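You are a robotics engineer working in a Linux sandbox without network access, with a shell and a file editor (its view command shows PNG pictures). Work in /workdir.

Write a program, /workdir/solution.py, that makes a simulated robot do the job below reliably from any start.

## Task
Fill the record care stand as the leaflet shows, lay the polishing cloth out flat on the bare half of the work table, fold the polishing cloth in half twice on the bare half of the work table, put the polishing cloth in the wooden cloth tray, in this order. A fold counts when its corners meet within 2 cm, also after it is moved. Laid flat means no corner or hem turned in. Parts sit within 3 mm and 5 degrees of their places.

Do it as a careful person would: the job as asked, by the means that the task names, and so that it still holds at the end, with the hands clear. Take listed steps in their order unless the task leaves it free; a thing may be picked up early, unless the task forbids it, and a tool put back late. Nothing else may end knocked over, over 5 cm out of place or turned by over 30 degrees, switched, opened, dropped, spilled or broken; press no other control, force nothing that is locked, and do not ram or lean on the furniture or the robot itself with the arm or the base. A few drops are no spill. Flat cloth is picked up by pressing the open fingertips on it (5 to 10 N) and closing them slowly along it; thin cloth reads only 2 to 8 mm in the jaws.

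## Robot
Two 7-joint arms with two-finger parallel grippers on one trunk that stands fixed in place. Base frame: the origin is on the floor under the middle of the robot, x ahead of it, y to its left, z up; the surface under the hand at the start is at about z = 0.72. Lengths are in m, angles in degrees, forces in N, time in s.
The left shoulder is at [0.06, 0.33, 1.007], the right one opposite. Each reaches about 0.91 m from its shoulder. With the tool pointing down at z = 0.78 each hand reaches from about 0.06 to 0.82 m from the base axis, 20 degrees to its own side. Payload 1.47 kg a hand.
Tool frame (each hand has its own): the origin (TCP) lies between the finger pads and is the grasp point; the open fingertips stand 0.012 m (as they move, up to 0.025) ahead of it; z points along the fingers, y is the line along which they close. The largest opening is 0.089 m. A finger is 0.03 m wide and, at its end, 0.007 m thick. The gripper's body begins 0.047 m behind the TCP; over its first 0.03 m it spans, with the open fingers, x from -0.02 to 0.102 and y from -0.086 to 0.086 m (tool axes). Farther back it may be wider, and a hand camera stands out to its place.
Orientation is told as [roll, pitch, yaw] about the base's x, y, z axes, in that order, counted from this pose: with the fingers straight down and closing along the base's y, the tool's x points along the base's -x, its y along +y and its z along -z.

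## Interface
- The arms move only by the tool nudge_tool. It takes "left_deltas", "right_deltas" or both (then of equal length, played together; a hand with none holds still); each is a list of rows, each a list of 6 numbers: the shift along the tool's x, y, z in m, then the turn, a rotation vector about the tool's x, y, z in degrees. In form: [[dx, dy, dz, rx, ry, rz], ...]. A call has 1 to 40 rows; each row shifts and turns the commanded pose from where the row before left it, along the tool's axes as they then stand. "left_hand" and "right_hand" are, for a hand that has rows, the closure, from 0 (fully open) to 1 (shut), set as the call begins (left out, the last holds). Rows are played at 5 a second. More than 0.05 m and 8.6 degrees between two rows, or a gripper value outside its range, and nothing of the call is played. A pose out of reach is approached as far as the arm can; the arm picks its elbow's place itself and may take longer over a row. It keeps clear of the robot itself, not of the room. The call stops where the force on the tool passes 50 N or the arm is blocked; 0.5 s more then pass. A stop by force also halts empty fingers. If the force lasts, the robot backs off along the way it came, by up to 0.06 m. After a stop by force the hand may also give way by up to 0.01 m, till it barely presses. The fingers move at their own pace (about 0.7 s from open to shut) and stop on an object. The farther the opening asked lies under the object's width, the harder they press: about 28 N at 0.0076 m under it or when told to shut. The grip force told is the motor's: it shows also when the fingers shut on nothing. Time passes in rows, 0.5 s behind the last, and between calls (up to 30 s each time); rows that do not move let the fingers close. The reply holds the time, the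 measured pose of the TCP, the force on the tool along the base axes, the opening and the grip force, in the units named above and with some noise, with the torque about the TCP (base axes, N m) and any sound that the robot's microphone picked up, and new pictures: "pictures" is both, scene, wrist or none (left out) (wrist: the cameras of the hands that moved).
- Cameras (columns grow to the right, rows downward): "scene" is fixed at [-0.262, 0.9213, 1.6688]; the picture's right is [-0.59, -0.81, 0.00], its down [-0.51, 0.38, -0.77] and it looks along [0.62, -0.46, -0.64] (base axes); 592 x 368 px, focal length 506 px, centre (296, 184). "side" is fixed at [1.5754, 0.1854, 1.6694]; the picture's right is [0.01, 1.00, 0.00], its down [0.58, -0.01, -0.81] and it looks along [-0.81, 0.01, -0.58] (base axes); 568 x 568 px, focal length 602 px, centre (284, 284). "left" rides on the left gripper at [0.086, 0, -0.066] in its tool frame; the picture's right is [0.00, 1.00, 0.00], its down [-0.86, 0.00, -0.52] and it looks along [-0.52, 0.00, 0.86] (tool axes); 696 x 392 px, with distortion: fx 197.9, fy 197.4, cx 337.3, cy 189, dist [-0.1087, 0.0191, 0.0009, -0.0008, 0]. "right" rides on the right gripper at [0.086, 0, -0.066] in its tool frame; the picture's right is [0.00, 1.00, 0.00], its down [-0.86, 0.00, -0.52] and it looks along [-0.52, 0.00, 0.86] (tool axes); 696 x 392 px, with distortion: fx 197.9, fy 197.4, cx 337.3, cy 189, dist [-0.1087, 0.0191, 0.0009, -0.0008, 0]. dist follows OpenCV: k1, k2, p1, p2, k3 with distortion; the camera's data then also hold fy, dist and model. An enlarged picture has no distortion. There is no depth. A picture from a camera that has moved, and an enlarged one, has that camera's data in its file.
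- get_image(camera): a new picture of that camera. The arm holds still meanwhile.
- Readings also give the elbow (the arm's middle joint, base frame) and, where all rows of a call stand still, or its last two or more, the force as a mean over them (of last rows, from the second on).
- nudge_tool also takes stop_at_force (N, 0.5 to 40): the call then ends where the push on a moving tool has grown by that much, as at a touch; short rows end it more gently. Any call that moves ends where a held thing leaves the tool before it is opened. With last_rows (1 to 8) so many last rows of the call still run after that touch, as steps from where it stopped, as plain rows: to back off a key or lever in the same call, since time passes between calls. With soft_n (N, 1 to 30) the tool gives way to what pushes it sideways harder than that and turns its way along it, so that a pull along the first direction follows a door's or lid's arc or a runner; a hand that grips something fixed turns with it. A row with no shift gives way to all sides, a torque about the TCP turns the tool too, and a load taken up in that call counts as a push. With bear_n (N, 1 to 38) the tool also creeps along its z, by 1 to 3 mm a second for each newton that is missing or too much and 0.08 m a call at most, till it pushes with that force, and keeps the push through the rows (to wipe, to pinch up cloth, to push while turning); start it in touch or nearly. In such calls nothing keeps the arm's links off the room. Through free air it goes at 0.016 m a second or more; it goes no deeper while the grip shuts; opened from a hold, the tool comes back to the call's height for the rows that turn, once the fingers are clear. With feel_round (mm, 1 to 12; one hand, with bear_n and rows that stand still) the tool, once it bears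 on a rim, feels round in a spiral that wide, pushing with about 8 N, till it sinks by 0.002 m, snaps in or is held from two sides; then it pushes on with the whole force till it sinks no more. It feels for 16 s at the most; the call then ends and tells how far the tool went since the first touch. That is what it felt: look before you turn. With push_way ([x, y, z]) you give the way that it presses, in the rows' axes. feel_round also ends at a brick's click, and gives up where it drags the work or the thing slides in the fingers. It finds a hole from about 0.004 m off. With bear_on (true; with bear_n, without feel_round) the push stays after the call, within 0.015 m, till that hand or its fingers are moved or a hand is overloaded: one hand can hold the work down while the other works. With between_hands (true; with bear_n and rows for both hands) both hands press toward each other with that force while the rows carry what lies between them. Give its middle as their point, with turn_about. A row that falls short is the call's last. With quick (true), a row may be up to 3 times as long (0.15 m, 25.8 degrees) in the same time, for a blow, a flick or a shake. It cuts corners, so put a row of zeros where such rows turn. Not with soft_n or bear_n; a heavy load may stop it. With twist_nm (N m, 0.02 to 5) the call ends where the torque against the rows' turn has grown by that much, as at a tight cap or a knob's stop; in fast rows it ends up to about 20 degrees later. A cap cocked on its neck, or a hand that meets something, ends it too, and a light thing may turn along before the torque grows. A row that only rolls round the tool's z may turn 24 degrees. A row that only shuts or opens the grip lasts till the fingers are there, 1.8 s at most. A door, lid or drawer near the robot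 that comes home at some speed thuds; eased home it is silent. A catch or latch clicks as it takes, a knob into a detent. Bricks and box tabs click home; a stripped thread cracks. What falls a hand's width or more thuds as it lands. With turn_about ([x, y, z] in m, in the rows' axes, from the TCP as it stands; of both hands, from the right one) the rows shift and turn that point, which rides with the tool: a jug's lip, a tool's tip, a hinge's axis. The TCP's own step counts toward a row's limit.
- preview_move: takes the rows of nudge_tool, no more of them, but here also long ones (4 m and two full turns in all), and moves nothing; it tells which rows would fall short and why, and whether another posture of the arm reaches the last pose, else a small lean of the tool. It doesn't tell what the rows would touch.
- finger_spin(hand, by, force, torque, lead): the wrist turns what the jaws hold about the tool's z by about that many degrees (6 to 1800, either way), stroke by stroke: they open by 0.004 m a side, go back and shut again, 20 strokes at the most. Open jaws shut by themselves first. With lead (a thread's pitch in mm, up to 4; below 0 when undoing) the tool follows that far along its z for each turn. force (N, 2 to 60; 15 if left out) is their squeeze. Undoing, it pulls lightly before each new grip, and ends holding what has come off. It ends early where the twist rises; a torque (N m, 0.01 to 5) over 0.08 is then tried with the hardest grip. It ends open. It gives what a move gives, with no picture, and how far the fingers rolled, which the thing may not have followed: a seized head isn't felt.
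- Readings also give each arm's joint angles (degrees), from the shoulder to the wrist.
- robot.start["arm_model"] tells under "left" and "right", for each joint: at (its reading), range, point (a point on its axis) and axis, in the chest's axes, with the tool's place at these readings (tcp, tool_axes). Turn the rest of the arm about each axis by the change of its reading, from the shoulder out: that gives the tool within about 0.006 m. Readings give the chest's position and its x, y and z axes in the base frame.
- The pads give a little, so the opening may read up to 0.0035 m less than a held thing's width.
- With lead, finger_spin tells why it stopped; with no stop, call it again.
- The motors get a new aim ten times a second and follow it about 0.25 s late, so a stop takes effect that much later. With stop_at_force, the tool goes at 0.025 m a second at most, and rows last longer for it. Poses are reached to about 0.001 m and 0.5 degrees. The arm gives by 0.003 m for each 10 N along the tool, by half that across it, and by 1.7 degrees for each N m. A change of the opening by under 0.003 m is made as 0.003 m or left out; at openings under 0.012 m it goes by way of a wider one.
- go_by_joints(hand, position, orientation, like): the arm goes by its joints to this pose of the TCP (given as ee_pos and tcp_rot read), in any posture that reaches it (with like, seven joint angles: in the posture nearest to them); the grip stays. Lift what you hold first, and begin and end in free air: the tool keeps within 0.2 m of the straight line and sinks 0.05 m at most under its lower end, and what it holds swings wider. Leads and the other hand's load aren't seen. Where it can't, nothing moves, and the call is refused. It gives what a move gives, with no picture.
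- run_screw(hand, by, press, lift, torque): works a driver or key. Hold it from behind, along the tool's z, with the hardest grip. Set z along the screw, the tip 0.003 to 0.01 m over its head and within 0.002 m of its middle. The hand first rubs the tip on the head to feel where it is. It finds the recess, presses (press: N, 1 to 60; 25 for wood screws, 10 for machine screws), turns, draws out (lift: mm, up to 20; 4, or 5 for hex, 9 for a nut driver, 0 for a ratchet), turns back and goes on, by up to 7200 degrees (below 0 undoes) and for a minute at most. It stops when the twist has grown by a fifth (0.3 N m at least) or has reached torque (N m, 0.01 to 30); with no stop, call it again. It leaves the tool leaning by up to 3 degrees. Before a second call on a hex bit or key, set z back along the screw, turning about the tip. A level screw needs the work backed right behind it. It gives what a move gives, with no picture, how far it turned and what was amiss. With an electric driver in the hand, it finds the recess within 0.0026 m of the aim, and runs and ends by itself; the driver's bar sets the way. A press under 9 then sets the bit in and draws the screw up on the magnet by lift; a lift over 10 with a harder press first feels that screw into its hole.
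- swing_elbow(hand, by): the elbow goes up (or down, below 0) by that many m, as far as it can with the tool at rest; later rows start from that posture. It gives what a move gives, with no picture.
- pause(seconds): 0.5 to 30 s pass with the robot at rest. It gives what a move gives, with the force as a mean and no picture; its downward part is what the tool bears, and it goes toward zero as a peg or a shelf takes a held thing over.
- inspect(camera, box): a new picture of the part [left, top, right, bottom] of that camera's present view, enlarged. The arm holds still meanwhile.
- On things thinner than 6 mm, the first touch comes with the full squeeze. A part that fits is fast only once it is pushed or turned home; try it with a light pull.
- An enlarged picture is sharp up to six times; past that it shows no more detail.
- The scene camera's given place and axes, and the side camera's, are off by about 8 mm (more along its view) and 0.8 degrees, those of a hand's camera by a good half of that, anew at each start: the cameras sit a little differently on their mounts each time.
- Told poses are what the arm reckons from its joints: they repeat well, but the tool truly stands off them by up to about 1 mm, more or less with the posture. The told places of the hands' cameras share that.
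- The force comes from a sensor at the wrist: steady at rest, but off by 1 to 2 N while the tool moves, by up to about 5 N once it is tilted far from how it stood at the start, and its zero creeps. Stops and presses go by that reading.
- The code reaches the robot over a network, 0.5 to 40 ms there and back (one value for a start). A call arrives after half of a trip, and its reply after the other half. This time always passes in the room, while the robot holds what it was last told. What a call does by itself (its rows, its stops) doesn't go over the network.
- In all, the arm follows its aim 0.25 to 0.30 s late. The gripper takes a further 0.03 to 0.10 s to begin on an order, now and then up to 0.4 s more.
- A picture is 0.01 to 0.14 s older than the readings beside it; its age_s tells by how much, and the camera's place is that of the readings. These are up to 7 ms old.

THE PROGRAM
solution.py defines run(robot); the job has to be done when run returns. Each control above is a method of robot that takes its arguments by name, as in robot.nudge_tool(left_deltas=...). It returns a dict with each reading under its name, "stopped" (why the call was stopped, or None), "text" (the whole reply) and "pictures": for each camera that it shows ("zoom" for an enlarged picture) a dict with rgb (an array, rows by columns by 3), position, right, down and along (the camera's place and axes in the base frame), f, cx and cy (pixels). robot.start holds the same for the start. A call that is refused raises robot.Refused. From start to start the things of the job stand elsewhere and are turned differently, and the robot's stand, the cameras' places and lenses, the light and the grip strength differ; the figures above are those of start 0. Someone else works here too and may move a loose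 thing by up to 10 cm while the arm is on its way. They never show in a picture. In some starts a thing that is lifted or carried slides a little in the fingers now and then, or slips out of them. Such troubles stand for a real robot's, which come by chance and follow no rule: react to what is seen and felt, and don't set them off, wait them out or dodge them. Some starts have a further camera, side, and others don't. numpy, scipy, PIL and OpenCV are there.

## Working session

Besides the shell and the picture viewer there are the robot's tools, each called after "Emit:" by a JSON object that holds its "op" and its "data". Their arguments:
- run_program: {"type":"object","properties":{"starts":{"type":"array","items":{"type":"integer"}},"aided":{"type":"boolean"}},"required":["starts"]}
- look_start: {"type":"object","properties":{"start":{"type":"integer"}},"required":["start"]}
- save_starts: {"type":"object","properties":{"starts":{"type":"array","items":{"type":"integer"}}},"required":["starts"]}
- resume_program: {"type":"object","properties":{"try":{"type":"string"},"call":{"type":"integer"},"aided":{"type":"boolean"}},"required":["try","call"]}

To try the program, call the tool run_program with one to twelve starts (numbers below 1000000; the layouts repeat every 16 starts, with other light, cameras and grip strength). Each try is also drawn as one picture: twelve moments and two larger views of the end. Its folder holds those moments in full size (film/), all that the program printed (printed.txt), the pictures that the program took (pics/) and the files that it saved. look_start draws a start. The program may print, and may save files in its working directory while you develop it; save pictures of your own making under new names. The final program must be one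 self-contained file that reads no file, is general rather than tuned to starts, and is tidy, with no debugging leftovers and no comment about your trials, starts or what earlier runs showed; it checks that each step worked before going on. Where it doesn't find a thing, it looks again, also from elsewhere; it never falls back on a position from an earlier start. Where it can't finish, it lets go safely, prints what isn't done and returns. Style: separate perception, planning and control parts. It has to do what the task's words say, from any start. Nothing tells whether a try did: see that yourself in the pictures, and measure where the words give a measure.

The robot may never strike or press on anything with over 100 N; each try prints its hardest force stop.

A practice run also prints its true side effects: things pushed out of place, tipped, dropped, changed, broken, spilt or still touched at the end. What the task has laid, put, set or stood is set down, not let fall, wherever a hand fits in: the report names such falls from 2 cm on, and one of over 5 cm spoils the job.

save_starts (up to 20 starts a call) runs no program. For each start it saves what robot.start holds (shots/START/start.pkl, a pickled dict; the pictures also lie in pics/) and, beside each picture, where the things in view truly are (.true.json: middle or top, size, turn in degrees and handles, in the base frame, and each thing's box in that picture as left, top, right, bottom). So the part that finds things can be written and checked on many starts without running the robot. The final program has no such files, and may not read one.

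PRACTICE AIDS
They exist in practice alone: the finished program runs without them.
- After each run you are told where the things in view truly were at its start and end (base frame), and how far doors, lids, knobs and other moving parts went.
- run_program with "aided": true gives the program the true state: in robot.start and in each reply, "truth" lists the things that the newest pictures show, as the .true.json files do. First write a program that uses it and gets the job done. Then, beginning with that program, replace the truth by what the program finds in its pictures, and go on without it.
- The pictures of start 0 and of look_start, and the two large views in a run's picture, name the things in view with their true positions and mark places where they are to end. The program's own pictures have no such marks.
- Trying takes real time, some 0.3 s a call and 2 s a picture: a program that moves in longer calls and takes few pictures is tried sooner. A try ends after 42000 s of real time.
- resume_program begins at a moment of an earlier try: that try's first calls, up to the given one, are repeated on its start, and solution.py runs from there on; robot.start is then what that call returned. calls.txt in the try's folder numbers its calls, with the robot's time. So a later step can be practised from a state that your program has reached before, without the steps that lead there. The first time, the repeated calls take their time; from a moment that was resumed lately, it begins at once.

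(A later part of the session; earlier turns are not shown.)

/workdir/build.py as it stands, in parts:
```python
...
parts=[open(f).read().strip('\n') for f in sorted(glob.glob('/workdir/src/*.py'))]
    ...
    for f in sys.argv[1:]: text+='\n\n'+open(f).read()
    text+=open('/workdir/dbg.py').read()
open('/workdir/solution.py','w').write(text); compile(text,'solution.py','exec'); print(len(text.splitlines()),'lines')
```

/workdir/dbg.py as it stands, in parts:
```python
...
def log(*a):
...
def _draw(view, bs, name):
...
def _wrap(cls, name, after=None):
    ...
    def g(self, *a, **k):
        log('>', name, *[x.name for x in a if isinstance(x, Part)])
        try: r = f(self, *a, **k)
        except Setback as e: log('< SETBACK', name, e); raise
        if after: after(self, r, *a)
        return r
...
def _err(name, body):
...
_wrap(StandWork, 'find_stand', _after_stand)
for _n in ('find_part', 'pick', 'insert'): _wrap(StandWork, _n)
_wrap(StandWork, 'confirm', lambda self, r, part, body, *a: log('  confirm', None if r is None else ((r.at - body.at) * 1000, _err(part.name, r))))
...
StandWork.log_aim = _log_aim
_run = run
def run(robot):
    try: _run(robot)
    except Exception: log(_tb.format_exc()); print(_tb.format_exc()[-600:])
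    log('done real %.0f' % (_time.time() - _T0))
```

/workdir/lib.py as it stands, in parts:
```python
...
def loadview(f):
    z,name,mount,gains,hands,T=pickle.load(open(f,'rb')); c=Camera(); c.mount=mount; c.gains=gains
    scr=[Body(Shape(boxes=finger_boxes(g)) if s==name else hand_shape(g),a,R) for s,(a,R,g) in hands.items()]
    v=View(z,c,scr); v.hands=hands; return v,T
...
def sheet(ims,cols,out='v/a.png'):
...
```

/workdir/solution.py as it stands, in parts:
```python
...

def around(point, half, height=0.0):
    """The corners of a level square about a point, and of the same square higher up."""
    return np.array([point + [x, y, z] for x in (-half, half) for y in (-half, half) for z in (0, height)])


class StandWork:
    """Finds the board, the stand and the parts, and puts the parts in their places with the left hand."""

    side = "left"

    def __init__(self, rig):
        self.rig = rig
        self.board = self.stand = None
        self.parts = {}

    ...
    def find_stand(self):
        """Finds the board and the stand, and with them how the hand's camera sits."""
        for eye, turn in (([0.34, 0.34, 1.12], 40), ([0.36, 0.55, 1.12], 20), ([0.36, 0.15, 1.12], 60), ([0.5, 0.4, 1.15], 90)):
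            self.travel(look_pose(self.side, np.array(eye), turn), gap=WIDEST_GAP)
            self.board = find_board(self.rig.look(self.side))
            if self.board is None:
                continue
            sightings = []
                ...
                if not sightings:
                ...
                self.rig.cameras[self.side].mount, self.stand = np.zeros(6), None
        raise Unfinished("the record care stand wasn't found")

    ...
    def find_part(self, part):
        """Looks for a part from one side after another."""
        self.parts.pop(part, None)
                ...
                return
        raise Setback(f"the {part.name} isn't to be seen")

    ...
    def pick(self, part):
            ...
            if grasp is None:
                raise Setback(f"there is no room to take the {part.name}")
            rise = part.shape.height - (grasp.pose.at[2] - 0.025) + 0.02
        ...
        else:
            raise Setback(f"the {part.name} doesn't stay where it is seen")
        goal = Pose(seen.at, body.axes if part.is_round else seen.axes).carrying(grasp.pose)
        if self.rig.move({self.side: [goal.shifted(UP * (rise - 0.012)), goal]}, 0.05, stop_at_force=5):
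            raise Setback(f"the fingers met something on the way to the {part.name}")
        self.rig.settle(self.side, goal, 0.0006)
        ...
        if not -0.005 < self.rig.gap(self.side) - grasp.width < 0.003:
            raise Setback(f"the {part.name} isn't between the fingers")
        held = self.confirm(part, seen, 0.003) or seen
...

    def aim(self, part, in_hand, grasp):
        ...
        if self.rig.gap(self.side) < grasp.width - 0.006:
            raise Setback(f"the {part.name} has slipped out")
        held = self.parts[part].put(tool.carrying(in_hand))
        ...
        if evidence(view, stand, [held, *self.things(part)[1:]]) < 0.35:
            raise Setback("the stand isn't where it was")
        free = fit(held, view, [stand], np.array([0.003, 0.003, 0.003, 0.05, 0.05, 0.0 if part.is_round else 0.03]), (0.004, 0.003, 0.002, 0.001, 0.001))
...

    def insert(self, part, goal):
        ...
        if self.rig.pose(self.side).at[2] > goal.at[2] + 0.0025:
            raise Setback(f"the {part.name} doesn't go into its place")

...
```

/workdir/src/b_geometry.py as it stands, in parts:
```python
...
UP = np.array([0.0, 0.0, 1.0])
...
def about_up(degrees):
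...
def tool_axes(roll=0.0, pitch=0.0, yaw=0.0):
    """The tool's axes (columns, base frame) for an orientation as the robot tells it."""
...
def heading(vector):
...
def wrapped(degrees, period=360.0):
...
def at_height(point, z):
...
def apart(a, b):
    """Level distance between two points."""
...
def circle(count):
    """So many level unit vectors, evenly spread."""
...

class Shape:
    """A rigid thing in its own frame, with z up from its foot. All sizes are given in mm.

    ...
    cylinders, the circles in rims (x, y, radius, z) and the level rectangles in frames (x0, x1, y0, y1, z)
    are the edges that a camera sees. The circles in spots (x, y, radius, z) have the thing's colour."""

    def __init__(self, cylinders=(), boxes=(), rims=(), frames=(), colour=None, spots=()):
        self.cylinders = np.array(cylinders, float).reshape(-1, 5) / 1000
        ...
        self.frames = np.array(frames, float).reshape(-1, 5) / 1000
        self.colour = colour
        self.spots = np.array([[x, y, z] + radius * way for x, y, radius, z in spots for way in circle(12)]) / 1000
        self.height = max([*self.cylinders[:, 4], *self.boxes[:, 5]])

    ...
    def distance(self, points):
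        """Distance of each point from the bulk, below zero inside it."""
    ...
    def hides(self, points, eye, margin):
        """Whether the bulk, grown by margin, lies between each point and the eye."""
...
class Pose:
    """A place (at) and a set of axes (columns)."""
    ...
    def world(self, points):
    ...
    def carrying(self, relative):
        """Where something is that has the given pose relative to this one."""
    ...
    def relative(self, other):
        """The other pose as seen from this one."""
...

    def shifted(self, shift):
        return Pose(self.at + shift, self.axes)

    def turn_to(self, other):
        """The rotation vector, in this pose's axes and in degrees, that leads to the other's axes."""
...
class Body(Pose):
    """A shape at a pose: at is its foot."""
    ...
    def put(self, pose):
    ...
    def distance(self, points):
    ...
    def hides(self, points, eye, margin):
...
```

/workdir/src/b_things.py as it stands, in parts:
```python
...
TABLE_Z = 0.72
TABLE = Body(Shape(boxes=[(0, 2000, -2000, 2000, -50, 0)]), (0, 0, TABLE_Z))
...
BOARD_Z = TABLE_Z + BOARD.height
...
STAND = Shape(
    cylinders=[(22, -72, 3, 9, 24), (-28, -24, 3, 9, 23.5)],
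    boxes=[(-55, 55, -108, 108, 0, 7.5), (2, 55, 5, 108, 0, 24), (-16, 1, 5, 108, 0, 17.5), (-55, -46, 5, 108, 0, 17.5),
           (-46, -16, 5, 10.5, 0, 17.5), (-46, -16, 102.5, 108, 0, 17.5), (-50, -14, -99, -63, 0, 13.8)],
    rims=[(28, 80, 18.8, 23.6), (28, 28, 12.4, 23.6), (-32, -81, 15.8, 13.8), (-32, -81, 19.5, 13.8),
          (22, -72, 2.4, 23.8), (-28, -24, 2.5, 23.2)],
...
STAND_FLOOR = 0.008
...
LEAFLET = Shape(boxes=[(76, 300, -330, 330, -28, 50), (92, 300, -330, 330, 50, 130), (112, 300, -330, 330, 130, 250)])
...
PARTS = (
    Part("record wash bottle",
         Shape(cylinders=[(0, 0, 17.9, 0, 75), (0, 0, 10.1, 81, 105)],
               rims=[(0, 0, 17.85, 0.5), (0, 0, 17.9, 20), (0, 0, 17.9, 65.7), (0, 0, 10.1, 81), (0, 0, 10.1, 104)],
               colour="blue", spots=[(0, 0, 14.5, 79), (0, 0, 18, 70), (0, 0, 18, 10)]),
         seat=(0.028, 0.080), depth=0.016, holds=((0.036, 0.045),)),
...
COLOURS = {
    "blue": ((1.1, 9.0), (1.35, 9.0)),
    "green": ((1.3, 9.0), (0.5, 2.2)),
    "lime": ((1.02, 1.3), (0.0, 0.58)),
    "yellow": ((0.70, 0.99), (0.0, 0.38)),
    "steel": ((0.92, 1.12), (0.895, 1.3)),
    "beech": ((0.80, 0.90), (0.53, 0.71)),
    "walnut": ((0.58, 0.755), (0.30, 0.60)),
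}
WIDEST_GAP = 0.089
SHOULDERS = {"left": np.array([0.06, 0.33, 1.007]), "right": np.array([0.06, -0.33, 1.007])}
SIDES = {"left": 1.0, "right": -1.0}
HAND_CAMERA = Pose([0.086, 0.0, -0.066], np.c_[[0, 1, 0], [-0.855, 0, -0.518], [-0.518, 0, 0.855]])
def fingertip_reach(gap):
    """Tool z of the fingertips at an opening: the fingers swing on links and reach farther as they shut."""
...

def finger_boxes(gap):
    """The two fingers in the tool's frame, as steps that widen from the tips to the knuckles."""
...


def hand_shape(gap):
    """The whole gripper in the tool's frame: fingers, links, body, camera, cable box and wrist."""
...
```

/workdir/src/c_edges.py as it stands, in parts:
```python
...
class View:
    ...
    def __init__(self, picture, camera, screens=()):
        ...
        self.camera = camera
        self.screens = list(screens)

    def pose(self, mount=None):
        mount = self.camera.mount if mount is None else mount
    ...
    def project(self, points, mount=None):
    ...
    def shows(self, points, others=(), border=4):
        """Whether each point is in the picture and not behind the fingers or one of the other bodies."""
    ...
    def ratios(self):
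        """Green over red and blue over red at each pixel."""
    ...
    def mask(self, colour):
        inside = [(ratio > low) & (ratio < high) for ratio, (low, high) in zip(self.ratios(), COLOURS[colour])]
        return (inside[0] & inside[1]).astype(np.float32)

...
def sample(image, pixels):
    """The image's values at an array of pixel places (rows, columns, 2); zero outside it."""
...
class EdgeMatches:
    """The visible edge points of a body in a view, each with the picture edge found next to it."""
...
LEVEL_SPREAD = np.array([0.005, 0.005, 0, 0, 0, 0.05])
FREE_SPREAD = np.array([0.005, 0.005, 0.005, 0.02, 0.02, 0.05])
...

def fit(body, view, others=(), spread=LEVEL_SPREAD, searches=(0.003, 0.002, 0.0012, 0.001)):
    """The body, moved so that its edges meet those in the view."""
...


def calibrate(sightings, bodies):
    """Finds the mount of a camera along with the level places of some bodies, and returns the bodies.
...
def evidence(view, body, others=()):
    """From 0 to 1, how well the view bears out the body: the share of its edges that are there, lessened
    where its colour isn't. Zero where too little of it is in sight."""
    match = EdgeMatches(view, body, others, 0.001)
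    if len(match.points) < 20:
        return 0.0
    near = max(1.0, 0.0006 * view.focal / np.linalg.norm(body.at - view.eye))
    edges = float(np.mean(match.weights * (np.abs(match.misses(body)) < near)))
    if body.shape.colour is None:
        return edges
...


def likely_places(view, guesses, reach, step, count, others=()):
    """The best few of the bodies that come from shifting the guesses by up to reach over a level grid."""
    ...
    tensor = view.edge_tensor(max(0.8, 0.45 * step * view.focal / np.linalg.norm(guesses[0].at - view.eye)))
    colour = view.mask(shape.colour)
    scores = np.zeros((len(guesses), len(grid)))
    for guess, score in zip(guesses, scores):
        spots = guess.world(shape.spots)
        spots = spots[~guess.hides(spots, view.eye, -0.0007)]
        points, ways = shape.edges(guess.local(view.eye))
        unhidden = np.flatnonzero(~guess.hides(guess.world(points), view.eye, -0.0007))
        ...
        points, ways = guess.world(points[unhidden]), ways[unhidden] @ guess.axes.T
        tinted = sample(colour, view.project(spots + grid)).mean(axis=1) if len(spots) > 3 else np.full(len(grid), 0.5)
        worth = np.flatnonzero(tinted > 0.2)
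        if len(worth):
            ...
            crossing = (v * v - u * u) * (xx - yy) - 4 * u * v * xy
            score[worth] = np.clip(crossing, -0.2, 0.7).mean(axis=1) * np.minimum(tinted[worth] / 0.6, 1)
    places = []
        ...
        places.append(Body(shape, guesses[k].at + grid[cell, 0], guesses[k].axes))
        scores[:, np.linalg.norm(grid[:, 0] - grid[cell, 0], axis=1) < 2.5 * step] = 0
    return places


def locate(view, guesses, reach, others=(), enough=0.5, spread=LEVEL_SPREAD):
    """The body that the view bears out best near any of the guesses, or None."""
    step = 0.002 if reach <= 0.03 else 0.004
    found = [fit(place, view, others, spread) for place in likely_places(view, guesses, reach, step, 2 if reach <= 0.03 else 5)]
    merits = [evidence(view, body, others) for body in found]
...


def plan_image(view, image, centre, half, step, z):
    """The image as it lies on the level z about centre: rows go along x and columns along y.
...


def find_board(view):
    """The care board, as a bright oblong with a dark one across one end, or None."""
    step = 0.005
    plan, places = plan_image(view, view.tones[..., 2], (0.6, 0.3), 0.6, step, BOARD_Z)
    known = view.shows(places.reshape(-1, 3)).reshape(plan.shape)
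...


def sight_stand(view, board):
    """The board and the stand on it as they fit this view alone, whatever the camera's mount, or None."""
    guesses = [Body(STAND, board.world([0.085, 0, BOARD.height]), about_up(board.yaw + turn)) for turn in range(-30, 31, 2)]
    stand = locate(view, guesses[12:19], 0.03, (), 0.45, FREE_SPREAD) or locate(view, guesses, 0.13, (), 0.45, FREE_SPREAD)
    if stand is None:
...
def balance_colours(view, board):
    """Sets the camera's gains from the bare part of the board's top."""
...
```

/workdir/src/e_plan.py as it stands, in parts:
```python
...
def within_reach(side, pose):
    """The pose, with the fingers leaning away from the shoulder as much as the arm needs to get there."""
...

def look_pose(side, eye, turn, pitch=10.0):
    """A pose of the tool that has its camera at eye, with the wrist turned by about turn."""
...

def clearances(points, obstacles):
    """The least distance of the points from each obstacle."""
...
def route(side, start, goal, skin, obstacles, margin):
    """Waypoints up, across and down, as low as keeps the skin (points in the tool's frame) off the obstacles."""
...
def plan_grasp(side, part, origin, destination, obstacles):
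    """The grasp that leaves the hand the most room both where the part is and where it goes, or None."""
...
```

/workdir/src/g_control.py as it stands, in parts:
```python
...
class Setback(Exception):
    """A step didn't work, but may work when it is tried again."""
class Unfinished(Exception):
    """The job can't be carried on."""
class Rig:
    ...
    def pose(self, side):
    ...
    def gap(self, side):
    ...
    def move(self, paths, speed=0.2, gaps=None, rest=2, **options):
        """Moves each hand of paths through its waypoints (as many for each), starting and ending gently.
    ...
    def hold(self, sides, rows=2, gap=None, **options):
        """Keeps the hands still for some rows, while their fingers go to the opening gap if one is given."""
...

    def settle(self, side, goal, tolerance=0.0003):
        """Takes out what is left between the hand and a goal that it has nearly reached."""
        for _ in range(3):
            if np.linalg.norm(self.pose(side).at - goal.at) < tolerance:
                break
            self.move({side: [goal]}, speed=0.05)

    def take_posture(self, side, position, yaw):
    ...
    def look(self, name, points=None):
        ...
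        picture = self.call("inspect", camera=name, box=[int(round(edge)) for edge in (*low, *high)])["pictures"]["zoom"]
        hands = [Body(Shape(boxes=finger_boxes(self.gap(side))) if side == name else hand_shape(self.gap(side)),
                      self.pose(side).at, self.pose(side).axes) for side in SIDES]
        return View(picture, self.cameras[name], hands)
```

```bash
cd /workdir && python - <<'EOF'
s=open('src/b_geometry.py').read()
s=s.replace('''The circles in spots (x, y, radius, z) have the thing's colour."""''','''spots gives, for each of its colours (the main one first), circles
    (x, y, radius, z) of that colour."""''')
s=s.replace("frames=(), colour=None, spots=()):","frames=(), spots=None):")
s=s.replace('''        self.colour = colour
        self.spots = np.array([[x, y, z] + radius * way for x, y, radius, z in spots for way in circle(12)]) / 1000
''','''        self.spots = {colour: np.vstack([[x, y, z] + radius * circle(12 if radius else 2) for x, y, radius, z in circles]) / 1000
                      for colour, circles in (spots or {}).items()}
''')
open('src/b_geometry.py','w').write(s)
import re
s=open('src/b_things.py').read()
s=re.sub(r'colour="(\w+)", spots=(\[.*?\])\)',r'spots={"\1": \2})',s)
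s=s.replace('(0, 34, 7, 30)]}','(0, 34, 7, 30)],\n                      "velvet": [(x, y, 0, 5) for x in (-8, 0, 8) for y in (-44.2, 44.2)]}')
s=s.replace('''    "walnut":''','''    "velvet": ((0.1, 0.62), (0.2, 0.9)),
    "walnut":''')
open('src/b_things.py','w').write(s)
s=open('src/c_edges.py').read()
a=s.index("    if body.shape.colour is None:"); b=s.index("def likely_places")
s=s[:a]+'''    return edges * float(colour_agreement(view, body, np.zeros((1, 1, 3)), lambda spots: view.shows(spots, [body, *others]))[0])


def colour_agreement(view, body, shifts, in_sight):
    """From 0 to 1 for each shift of the body, how well the view has its colours at the spots that are in sight."""
    agreement = np.ones(len(shifts))
    for rank, (colour, spots) in enumerate(body.shape.spots.items()):
        spots = body.world(spots)
        spots = spots[in_sight(spots)]
        share = sample(view.mask(colour), view.project(spots + shifts)).mean(axis=1) if len(spots) > 3 else 0.25
        agreement *= np.clip(share / 0.55, 0.6 if rank else 0.0, 1.0)
    return agreement


'''+s[b:]
s=s.replace('''    colour = view.mask(shape.colour)
''','')
s=s.replace('''        spots = guess.world(shape.spots)
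        spots = spots[~guess.hides(spots, view.eye, -0.0007)]
''','')
s=s.replace('''        tinted = sample(colour, view.project(spots + grid)).mean(axis=1) if len(spots) > 3 else np.full(len(grid), 0.5)
        worth = np.flatnonzero(tinted > 0.2)''','''        tinted = colour_agreement(view, guess, grid, lambda spots: ~guess.hides(spots, view.eye, -0.0007))
        worth = np.flatnonzero(tinted > 0.3)''').replace("* np.minimum(tinted[worth] / 0.6, 1)","* tinted[worth]")
s=s.replace('''        inside = [(ratio > low) & (ratio < high) for ratio, (low, high) in zip(self.ratios(), COLOURS[colour])]
        return (inside[0] & inside[1]).astype(np.float32)''','''        if colour not in self.masks:
            inside = [(ratio > low) & (ratio < high) for ratio, (low, high) in zip(self.ratios(), COLOURS[colour])]
            self.masks[colour] = (inside[0] & inside[1]).astype(np.float32)
        return self.masks[colour]''').replace("        self.screens = list(screens)\n","        self.screens = list(screens)\n        self.masks = {}\n")
s=s.replace("searches=(0.003, 0.002, 0.0012, 0.001)):","searches=(0.003, 0.003, 0.002, 0.0012, 0.001)):")
s=s.replace("2 if reach <= 0.03 else 5)","3 if reach <= 0.03 else 6)").replace("< 2.5 * step] = 0","< 2.1 * step] = 0")
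s=s.replace('''    step = 0.005
    plan, places = plan_image(view, view.tones[..., 2], (0.6, 0.3), 0.6, step, BOARD_Z)''','''    step = 0.005
    plan, places = plan_image(view, view.tones[..., 2], (0.7, 0.4), 0.5, step, BOARD_Z)''')
open('src/c_edges.py','w').write(s)
EOF
python t.py | sed 's/array//g; s/np.float64//g' | awk 'NR%1==0' | cut -c10-; cat > t2.py <<'EOF'
from lib import *
for s in (0,3,5,10):
    v,T=loadview(f'runs/012_start{s}/v004.pkl'); b=find_board(v); print(b.at[:2]*1000,T['cream care board']['centre'])
sheet([loadview(f'runs/012_start{s}/v004.pkl')[0].rgb[...,::-1].astype(np.uint8) for s in (0,3)],2)
EOF
python t2.py
```

```text
0/v006.pkl 316 (([ 0.68, -0.41]), -0.2, 0.51) (([ 0.61, -0.43]), 0.3, 0.5) true ev 0.51
0/v008.pkl 328 (([ 0.79, 11.54]), 0.8, 0.38) (([1.6 , 1.11]), 1.0, 0.46) true ev 0.44
0/v010.pkl 302 (([ 0.05, -0.78]), 0.2, 0.56) (([ 0.05, -0.78]), 0.2, 0.56) true ev 0.56
0/v012.pkl 317 (([ 0.74, -0.78]), 0.1, 0.94) (([ 0.73, -0.75]), 0.1, 0.95) true ev 0.95
0/v082.pkl 727 (([1.4 , 0.85]), 0.3, 0.4) (([1.4 , 0.86]), 0.3, 0.4) true ev 0.46
0/v084.pkl 735 (([1.34, 0.79]), 0.1, 0.61) (([1.34, 0.8 ]), 0.1, 0.62) true ev 0.62
0/v086.pkl 734 (([1.36, 0.84]), -0.1, 0.76) (([1.35, 0.84]), -0.1, 0.76) true ev 0.76
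0/v088.pkl 727 (([1.28, 1.02]), -0.2, 0.72) (([1.27, 1.02]), -0.2, 0.72) true ev 0.72
3/v016.pkl 320 (([ -26.4 , -103.56]), 85.2, 0.16) None true ev 0.00
3/v018.pkl 295 (([-0.51, 11.52]), -0.2, 0.41) (([-0.52, 11.52]), -0.2, 0.42) true ev 0.33
3/v020.pkl 297 (([ 0.74, -1.06]), -0.0, 0.49) (([ 0.74, -1.05]), -0.0, 0.48) true ev 0.49
3/v022.pkl 355 (([ 1.15, -0.57]), -0.2, 0.47) (([ 1.13, -0.48]), -0.3, 0.47) true ev 0.47
3/v083.pkl 696 (([2.66, 0.19]), -1.6, 0.52) (([0.98, 0.1 ]), -0.6, 0.73) true ev 0.67
3/v089.pkl 602 (([ 0.79, -0.04]), -0.5, 0.7) (([ 0.79, -0.05]), -0.5, 0.71) true ev 0.71
5/v006.pkl 320 (([ 1.42, -0.33]), -2.5, 0.43) (([ 0.63, -0.37]), -0.1, 0.53) true ev 0.53
5/v008.pkl 324 (([-0.21, -0.  ]), -0.3, 0.56) (([-0.16,  0.  ]), -0.0, 0.55) true ev 0.56
5/v010.pkl 299 (([-28.56, -31.47]), 89.1, 0.64) (([ 0.42, -1.  ]), -0.2, 0.56) true ev 0.56
5/v012.pkl 355 (([ 1.07, -0.31]), -0.4, 0.91) (([ 1.07, -0.32]), -0.4, 0.91) true ev 0.92
5/v084.pkl 695 (([ 0.38, -0.3 ]), 0.3, 0.67) (([ 0.13, -0.32]), -0.3, 0.7) true ev 0.65
5/v088.pkl 597 (([ 1.17, -0.17]), -0.9, 0.7) (([ 1.16, -0.18]), -0.9, 0.7) true ev 0.70
10/v006.pkl 345 (([-0.13, -0.82]), -0.5, 0.45) (([-0.12, -0.83]), -0.4, 0.45) true ev 0.45
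10/v008.pkl 283 (([-1.42, 10.31]), -2.0, 0.39) (([-1.83, 10.34]), -1.1, 0.39) true ev 0.27
10/v010.pkl 291 (([ 0.17, -1.39]), -0.0, 0.47) (([ 0.16, -1.42]), -0.0, 0.47) true ev 0.48
10/v080.pkl 696 (([ 0.18, -1.22]), -1.1, 0.69) (([ 0.18, -1.22]), -1.1, 0.69) true ev 0.69
10/v082.pkl 702 (([-0.02, -1.38]), -1.1, 0.71) (([ 0.44, -1.36]), -0.5, 0.69) true ev 0.70
10/v086.pkl 602 (([-0.22, -1.37]), -1.0, 0.79) (([-0.22, -1.37]), -1.0, 0.79) true ev 0.79
[570. 535.] [0.565, 0.53, 0.734]
[655. 490.] [0.665, 0.48, 0.734]
[525. 485.] [0.515, 0.48, 0.734]
[565. 380.] [0.565, 0.38, 0.734]
```

View /workdir/v/a.png

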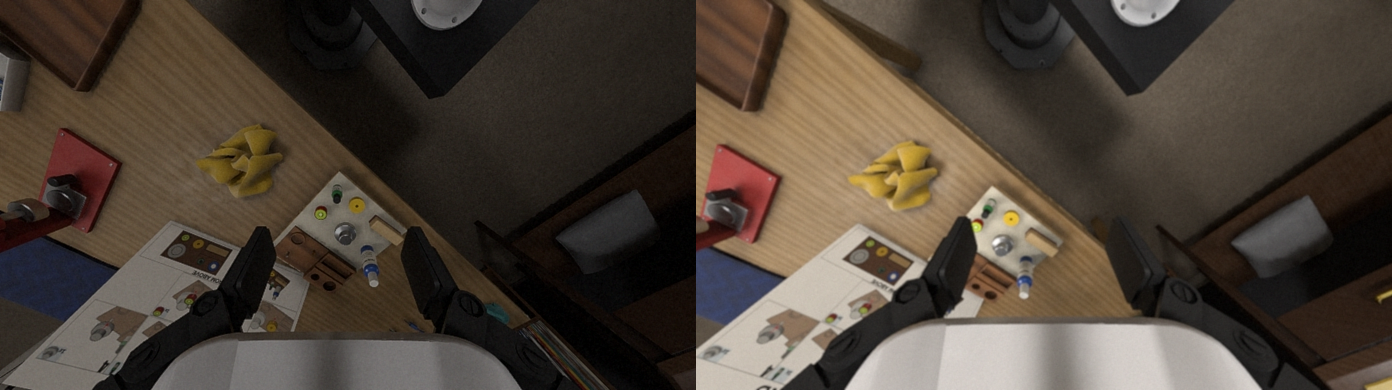

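```bash
cd /workdir && python - <<'EOF'
s=open('src/c_edges.py').read()
s=s.replace('''    where its colour isn't. Zero where too little of it is in sight."""
    match = EdgeMatches(view, body, others, 0.001)
    if len(match.points) < 20:
        return 0.0''','''    where its colour isn't. Zero where too little of it is in sight."""
    match = EdgeMatches(view, body, others, 0.001)
    if len(match.points) < 30:
        return 0.0''')
s=s.replace("0.6 if rank else 0.0","0.8 if rank else 0.0")
a=s.index("def locate("); b=s.index("def plan_image")
s=s[:a]+'''def joint_evidence(views, body, others=()):
    """The evidence of those views that have most of the body in sight; one view of several counts for less."""
    skin = body.skin(0.02)
    merits = [evidence(view, body, others) for view in views if len(views) == 1 or view.shows(skin, others).mean() > 0.6]
    return sum(merits) / (len(merits) + (0.3 if len(merits) < min(len(views), 2) else 0.0))


def locate(views, guesses, reach, others=(), enough=0.5, spread=LEVEL_SPREAD, possible=None):
    """The body that the views bear out best near any of the guesses, or None. possible tells where it can be."""
    step, count = (0.002, 3) if reach <= 0.03 else (0.004, 6)
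    best = None
    for view in views:
        for place in likely_places(view, guesses, reach, step, count):
            body = fit(place, view, others, spread)
            merit = joint_evidence(views, body, others) if possible is None or possible(body) else 0.0
            if merit >= enough:
                best, enough = body, merit
        if best is not None and enough > 0.65:
            break
    return best


'''+s[b:]
s=s.replace("def likely_places(view, guesses, reach, step, count, others=()):","def likely_places(view, guesses, reach, step, count):")
s=s.replace("locate(view, guesses[12:19], 0.03, (), 0.45, FREE_SPREAD) or locate(view, guesses, 0.13","locate([view], guesses[12:19], 0.03, (), 0.45, FREE_SPREAD) or locate([view], guesses, 0.13")
open('src/c_edges.py','w').write(s)

s=open('src/b_things.py').read()
a=s.index("def finger_boxes")
s=s[:a]+'''def hand_shape(gap, whole=True):
    """The gripper in the tool's frame: fingers, links and body, and if whole also camera, cable box and wrist."""
    tip, half, links = 1000 * fingertip_reach(gap), 500 * gap, 58 + 310 * gap
    boxes = [(-8, 8, -links, links, -80, -48), (-26, 26, -52, 52, -110, -47)]
    for low, high, wide, thick in ((0, 9, 16, 9), (9, 22, 16, 16), (22, 39, 16, 23), (39, 50, 11, 30), (50, 72, 10, 35)):
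        boxes += [(-wide, wide, half, half + thick, tip - high, tip - low),
                  (-wide, wide, -half - thick, -half, tip - high, tip - low)]
    if not whole:
        return Shape(boxes=boxes)
    return Shape(boxes=[*boxes, (68, 110, -17, 17, -102, -46), (30, 80, -10, 10, -130, -90), (-60, -30, -18, 18, -135, -85)],
                 cylinders=[(0, 0, 50, -260, -110)])
'''
open('src/b_things.py','w').write(s)

s=open('src/g_control.py').read()
s=s.replace('''        hands = [Body(Shape(boxes=finger_boxes(self.gap(side))) if side == name else hand_shape(self.gap(side)),
                      self.pose(side).at, self.pose(side).axes) for side in SIDES]''','''        hands = [Body(hand_shape(self.gap(side), side != name), self.pose(side).at, self.pose(side).axes) for side in SIDES]''')
s=s.replace('''    def settle(self, side, goal, tolerance=0.0003):
        """Takes out what is left between the hand and a goal that it has nearly reached."""
        for _ in range(3):
            if np.linalg.norm(self.pose(side).at - goal.at) < tolerance:
                break
            self.move({side: [goal]}, speed=0.05)
''','''    def settle(self, side, goal):
        """Takes out what is left sideways between the hand and a goal that it has nearly reached."""
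        for _ in range(3):
            if apart(self.pose(side).at, goal.at) < 0.0006:
                break
            self.move({side: [goal]}, speed=0.05, rest=1)
''')
open('src/g_control.py','w').write(s)

s=open('src/b_geometry.py').read()
s=s.replace('''    def shifted(self, shift):''','''    def inverse(self):
        return self.relative(Pose(np.zeros(3)))

    def shifted(self, shift):''')
s=s.replace('''class Shape:''','''def around(point, half, height=0.0):
    """The corners of a level square about a point, and of the same square higher up."""
    return np.array([point + np.array([x, y, z]) for x in (-half, half) for y in (-half, half) for z in (0, height)])


class Shape:''')
open('src/b_geometry.py','w').write(s)

s=open('src/e_plan.py').read()
a=s.index("def look_pose"); b=s.index("def clearances")
s=s[:a]+'''def look_pose(side, eye, target, turn):
    """A pose of the tool that has its camera at eye, its wrist turned by about turn, and target in the part
    of the picture that the gripper leaves free."""
    yaw = heading(eye - SHOULDERS[side]) + SIDES[side] * turn
    ahead = np.degrees(np.arctan2((target - eye) @ about_up(yaw)[:, 0], eye[2] - target[2]))
    axes = tool_axes(0, np.clip(14.0 - ahead, -30, 15), yaw)
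    return within_reach(side, Pose(eye - axes @ HAND_CAMERA.at, axes))


'''+s[b:]
open('src/e_plan.py','w').write(s)
EOF
sed -i 's/scr=\[Body(Shape(boxes=finger_boxes(g)) if s==name else hand_shape(g),a,R)/scr=[Body(hand_shape(g,s!=name),a,R)/' lib.py
cat > src/h_stand.py <<'EOF'
# ======================================================================================
# The job, step 1: filling the stand
# ======================================================================================

PARKED = {"left": ([0.40, 0.33, 1.05], 45), "right": ([0.40, -0.25, 1.05], -30)}
FIRST_LOOKS = (([0.34, 0.36, 1.13], 30), ([0.36, 0.55, 1.13], 15), ([0.36, 0.15, 1.13], 60), ([0.48, 0.40, 1.16], 90))
BOARD_LOOKS = (([-0.17, -0.13, 0.35], 30), ([-0.19, 0.14, 0.35], 20), ([0.0, 0.08, 0.34], 150), ([-0.03, -0.16, 0.33], 95))
IN_HAND_SPREAD = np.array([0.003, 0.003, 0.003, 0.05, 0.05, 0.02])


@dataclass
class Load:
    """A part in the hand: its grasp, where it came from, its pose in the tool's frame, and that pose
    as a picture alone told it when it was taken."""
    part: Part
    grasp: Grasp
    origin: Pose
    in_hand: Pose
    as_seen: Pose

    def tool_for(self, place):
        """The pose of the tool that has the part at a place."""
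        return place.carrying(self.in_hand.inverse())


class StandWork:
    """Finds the board, the stand and the parts, and puts the parts in their places with the left hand."""

    side = "left"

    def __init__(self, rig):
        self.rig = rig
        self.board = self.stand = self.load = None
        self.parts = {}

    # ---- what is where ----

    def other_parts(self, but=None):
        return [body for part, body in self.parts.items() if part is not but]

    def things(self, but=None):
        return [self.stand, *self.other_parts(but)]

    def obstacles(self, but=None):
        return [Body(LEAFLET, self.stand.at, self.stand.axes), *self.things(but)]

    def seat(self, part, stand=None):
        stand = stand or self.stand
        return Body(part.shape, stand.world([*part.seat, STAND_FLOOR]), stand.axes)

    def is_seated(self, part):
        body, seat = self.parts.get(part), self.seat(part)
        return (body is not None and np.linalg.norm(body.at - seat.at) < 0.003 and body.tilt < 4
                and (part.is_round or abs(wrapped(body.yaw - seat.yaw, 180)) < 4))

    def floor_under(self, point):
        """The height of what is under a point: the stand's plate, the board or the table."""
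        for body, level in ((self.stand, BOARD_Z + STAND_FLOOR), (self.board, BOARD_Z)):
            if body.distance(at_height(point, body.at[2] + 0.003)[None])[0] < 0:
                return level
        return TABLE_Z

    # ---- looking ----

    def look_at_board(self, offset, turn, half=0.16):
        """A view of the board from a camera place given in the board's frame."""
        middle = at_height(self.board.at, BOARD_Z)
        self.travel(look_pose(self.side, self.board.world(offset), middle, turn), WIDEST_GAP)
        return self.rig.look(self.side, around(middle, half))

    def find_stand(self):
        """Finds the board, the stand and the parts, and with them how the hand's camera sits."""
        self.stand, self.parts = None, {}
        for eye, turn in FIRST_LOOKS:
            self.travel(look_pose(self.side, np.array(eye), np.array([0.6, eye[1], BOARD_Z]), turn), WIDEST_GAP)
            self.board = find_board(self.rig.look(self.side))
            if self.board is None:
                continue
            view = self.rig.look(self.side, around(at_height(self.board.at, BOARD_Z), 0.16))
            balance_colours(view, self.board)
            if sight_stand(view, self.board) is None:
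                continue
            views = [self.look_at_board(*look) for look in BOARD_LOOKS]
            sightings = [(view, seen) for view in views for seen in [sight_stand(view, self.board)] if seen]
            if len(sightings) < 3:
                continue
            first = sightings[0][1][1]
            board, stand = calibrate(sightings, [self.board, Body(STAND, at_height(first.at, BOARD_Z), about_up(first.yaw))])
            if joint_evidence(views, stand) > 0.4:
                self.board, self.stand = board, stand
                for part in PARTS:
                    self.search(part, views)
                return
            self.rig.cameras[self.side].mount = np.zeros(6)
        raise Unfinished("the record care stand wasn't found")

    def search(self, part, views):
        """Searches the views for a part, in its place and all round the board. Returns whether it was found."""
        self.parts.pop(part, None)
        others = self.things()
        body = locate(views, [self.seat(part)], 0.002, others, 0.5)
        turns = [0] if part.is_round else range(-90, 90, 6)
        for level in (BOARD_Z, BOARD_Z + STAND_FLOOR, TABLE_Z):
            guesses = [Body(part.shape, at_height(self.board.at, level), about_up(self.stand.yaw + turn)) for turn in turns]
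            body = body or locate(views, guesses, 0.26, others, 0.5, possible=lambda found: self.floor_under(found.at) == level)
        if body is not None:
            self.parts[part] = body
        return body is not None

    def find_part(self, part):
        """Looks for a part from one side after another."""
        views = []
        for look in (*BOARD_LOOKS[::-1], ([-0.22, 0.0, 0.42], 25)):
            views.append(self.look_at_board(*look, half=0.22))
            if len(views) >= 2 and self.search(part, views[-2:]):
                if joint_evidence(views, self.stand, self.other_parts()) < 0.3:
                    self.find_stand()
                return
        raise Setback(f"the {part.name} isn't to be seen")

    def close_view(self, body):
        return self.rig.look(self.side, np.vstack([body.skin(0.02), body.skin(0.02) * 1.25 - body.middle * 0.25, around(body.at, 0.04)]))

    def recheck(self, part, body, reach):
        """Notes the part where a close look shows it near body, or else forgets it. Returns what was seen."""
        seen = locate([self.close_view(body)], [body], reach, self.things(part), 0.38)
        self.parts.pop(part, None)
        if seen is not None:
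            self.parts[part] = seen
        return seen

    def seen_in_hand(self, view, body, others):
        """The held body's pose in the tool's frame as the view alone tells it, and the evidence for that."""
        body = fit(body, view, others, IN_HAND_SPREAD, (0.005, 0.004, 0.003, 0.002, 0.0015, 0.001, 0.001))
        return self.rig.pose(self.side).relative(body), evidence(view, body, others)

    # ---- moving ----

    def travel(self, goal, gap=None):
        """Goes to goal over all that stands about; a load is carried low and slowly."""
        skin = hand_shape(max(self.rig.gap(self.side), gap or 0)).skin(0.015)
        obstacles = [TABLE]
        if self.stand is not None:
            obstacles += [self.board, *self.things(self.load and self.load.part)]
        if self.load:
            skin = np.vstack([skin, self.load.in_hand.world(self.load.part.shape.skin(0.008))])
        path = route(self.side, self.rig.pose(self.side), goal, skin, obstacles, 0.010 if self.load else 0.025)
        stopped = self.rig.move({self.side: path}, 0.12 if self.load else 0.2, None if gap is None else {self.side: gap})
        if stopped:
            raise Setback(stopped)

    def rise(self, height):
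        self.rig.move({self.side: [self.rig.pose(self.side).shifted(UP * height)]}, 0.08)

    def is_holding(self):
        return self.load is not None and self.rig.gap(self.side) > 0.006 + max(self.load.grasp.width - 0.012, 0)

    # ---- handling a part ----

    def pick(self, part):
        """Takes a part, having made sure from close by that it is still there."""
        for _ in range(3):
            body = self.parts[part]
            grasp = plan_grasp(self.side, part, body, self.seat(part), self.obstacles(part))
            if grasp is None:
                raise Setback(f"there is no room to take the {part.name}")
            rise = part.shape.height - grasp.pose.at[2] + 0.045
            self.travel(body.carrying(grasp.pose).shifted(UP * rise), grasp.opening)
            seen = self.recheck(part, body, 0.016)
            if seen is None:
                raise Setback(f"the {part.name} isn't where it was")
            if apart(seen.at, body.at) < 0.005:
                break
        else:
            raise Setback(f"the {part.name} doesn't stay where it is seen")
        origin = Pose(seen.at, body.axes if part.is_round else seen.axes)
        goal = origin.carrying(grasp.pose)
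        if self.rig.move({self.side: [goal.shifted(UP * (rise - 0.012)), goal]}, 0.05, stop_at_force=4):
            raise Setback(f"the fingers met something on the way to the {part.name}")
        self.rig.hold([self.side], 4, grasp.width - 0.012)
        if not -0.005 < self.rig.gap(self.side) - grasp.width < 0.003:
            raise Setback(f"the {part.name} isn't between the fingers")
        view, others = self.close_view(seen), self.things(part)
        held = seen.put(origin)
        held = fit(held, view, others, LEVEL_SPREAD * [1, 1, 1, 1, 1, not part.is_round])
        in_hand = self.rig.pose(self.side).relative(held)
        self.load = Load(part, grasp, origin, in_hand, self.seen_in_hand(view, held, others)[0])
        del self.parts[part]

    def note_slide(self, view):
        """Brings the load's pose in the hand up to date if the view shows that it has slid."""
        load, tool = self.load, self.rig.pose(self.side)
        expected = tool.carrying(load.as_seen)
        guesses = [Body(load.part.shape, expected.at, expected.axes)]
        seen, merit = self.seen_in_hand(view, guesses[0], self.things())
        self.log_slide(view, seen, merit)
        if merit < 0.35:
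            raise Setback(f"the {load.part.name} doesn't sit in the fingers as it did")
        if np.linalg.norm(seen.at - load.as_seen.at) > 0.002 or np.linalg.norm(load.as_seen.turn_to(seen)[:2]) > 2.5:
            load.in_hand = seen.carrying(load.as_seen.relative(load.in_hand))
            load.as_seen = seen

    def aim(self):
        """Looks at the held part and at its place. Returns the tool's pose that has the part seated."""
        part = self.load.part
        held = self.seat(part).put(self.rig.pose(self.side).carrying(self.load.in_hand))
        view = self.rig.look(self.side, np.vstack([held.skin(0.02), around(self.seat(part).at, 0.06)]))
        if not self.is_holding():
            raise Setback(f"the {part.name} has slipped out")
        self.note_slide(view)
        others = [held, *self.other_parts()]
        stand = fit(self.stand, view, others, searches=(0.002, 0.0015, 0.001))
        self.log_aim(part, view, stand, others)
        if evidence(view, stand, others) < 0.22:
            raise Setback("the stand isn't where it was")
        return self.load.tool_for(self.seat(part, stand))

    def insert(self, goal):
        """Lowers the load into its place, feeling for it if it lands on the rim. Returns whether it is home."""
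        def is_home():
            return self.rig.pose(self.side).at[2] < goal.at[2] + 0.0025

        above = goal.shifted(UP * (self.load.part.depth + 0.004))
        self.rig.move({self.side: [above]}, 0.04, rest=1)
        self.rig.settle(self.side, above)
        self.rig.move({self.side: [goal.shifted(UP * -0.003)]}, 0.012, rest=0, stop_at_force=3)
        if not is_home() and self.is_holding():
            down = [float(way) for way in -UP @ self.rig.pose(self.side).axes]
            self.rig.hold([self.side], 4, bear_n=6, feel_round=3, push_way=down)
        return is_home()

    def let_go(self):
        load, self.load = self.load, None
        self.rig.hold([self.side], 3, max(load.grasp.release, self.rig.gap(self.side) + 0.006))
        self.rise(load.part.shape.height - load.grasp.pose.at[2] + 0.045)

    def put_in(self, part):
        self.pick(part)
        for _ in range(3):
            self.travel(self.load.tool_for(self.seat(part)).shifted(UP * (part.depth + 0.014)))
            if self.insert(self.aim()):
                self.let_go()
                self.recheck(part, self.seat(part), 0.002)
                return
        raise Setback(f"the {part.name} doesn't go into its place")

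    def back_off(self):
        """After a setback: sets down what is held where it came from, and lifts the hand clear."""
        if self.is_holding():
            goal = self.load.tool_for(self.load.origin)
            try:
                self.travel(goal.shifted(UP * 0.02))
            except Setback:
                pass
        if self.is_holding():
            self.rig.move({self.side: [self.rig.pose(self.side).shifted(UP * -0.06)]}, 0.025, rest=0, stop_at_force=3)
            self.let_go()
        elif self.rig.pose(self.side).at[2] < 0.9:
            self.rig.hold([self.side], 2, min(self.rig.gap(self.side) + 0.006, WIDEST_GAP))
            self.rise(0.06)
        self.load = None

    def fill(self):
        """Puts the parts in, in the leaflet's order, and checks at the end that they all sit."""
        self.find_stand()
        for _ in range(3):
            for part in PARTS:
                self.see_to(part)
            views = [self.look_at_board(*look) for look in BOARD_LOOKS[::3]]
            for part in PARTS:
                self.search(part, views)
            if all(self.is_seated(part) for part in PARTS):
                return
        raise Unfinished("not all parts stay in their places in the stand")

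    def see_to(self, part):
        trouble = f"the {part.name} doesn't sit in its place"
        for _ in range(7):
            try:
                if part not in self.parts:
                    self.find_part(part)
                if self.is_seated(part):
                    return
                self.put_in(part)
            except Setback as setback:
                trouble = str(setback)
                self.back_off()
                self.parts.pop(part, None)
        raise Unfinished(trouble)
EOF
python - <<'EOF'
s=open('/workdir/dbg.py').read()
a=s.index("for _n in ('find_part'"); b=s.index("_run = run")
s=s[:a]+'''for _n in ('find_part', 'pick', 'insert', 'put_in', 'back_off'): _wrap(StandWork, _n)
_wrap(StandWork, 'recheck', lambda self, r, part, body, *a: log('  recheck', None if r is None else ((r.at - body.at) * 1000, _err(part.name, r))))
_wrap(StandWork, 'search', lambda self, r, part, views: log('  search', r and (_err(part.name, self.parts[part]), round(joint_evidence(views, self.parts[part], self.things(part)), 2))))
def _log_slide(self, view, seen, merit):
    log('  slide', (seen.at - self.load.as_seen.at) * 1000, self.load.as_seen.turn_to(seen), 'ev %.2f' % merit)
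def _log_aim(self, part, view, stand, others):
    _draw(view, [Body(part.shape, others[0].at, others[0].axes), stand], 'aim')
    log('  aim: seat shift', (self.seat(part, stand).at - self.seat(part).at) * 1000, 'ev %.2f' % evidence(view, stand, others))
StandWork.log_aim = _log_aim; StandWork.log_slide = _log_slide
'''+s[b:]
s=s.replace("print(_tb.format_exc()[-600:])","print(_tb.format_exc()[-200:])").replace("log('>', name,","name in ('recheck', 'search') or log('>', name,")
open('/workdir/dbg.py','w').write(s)
EOF
python build.py
```

```text
1207 lines
```

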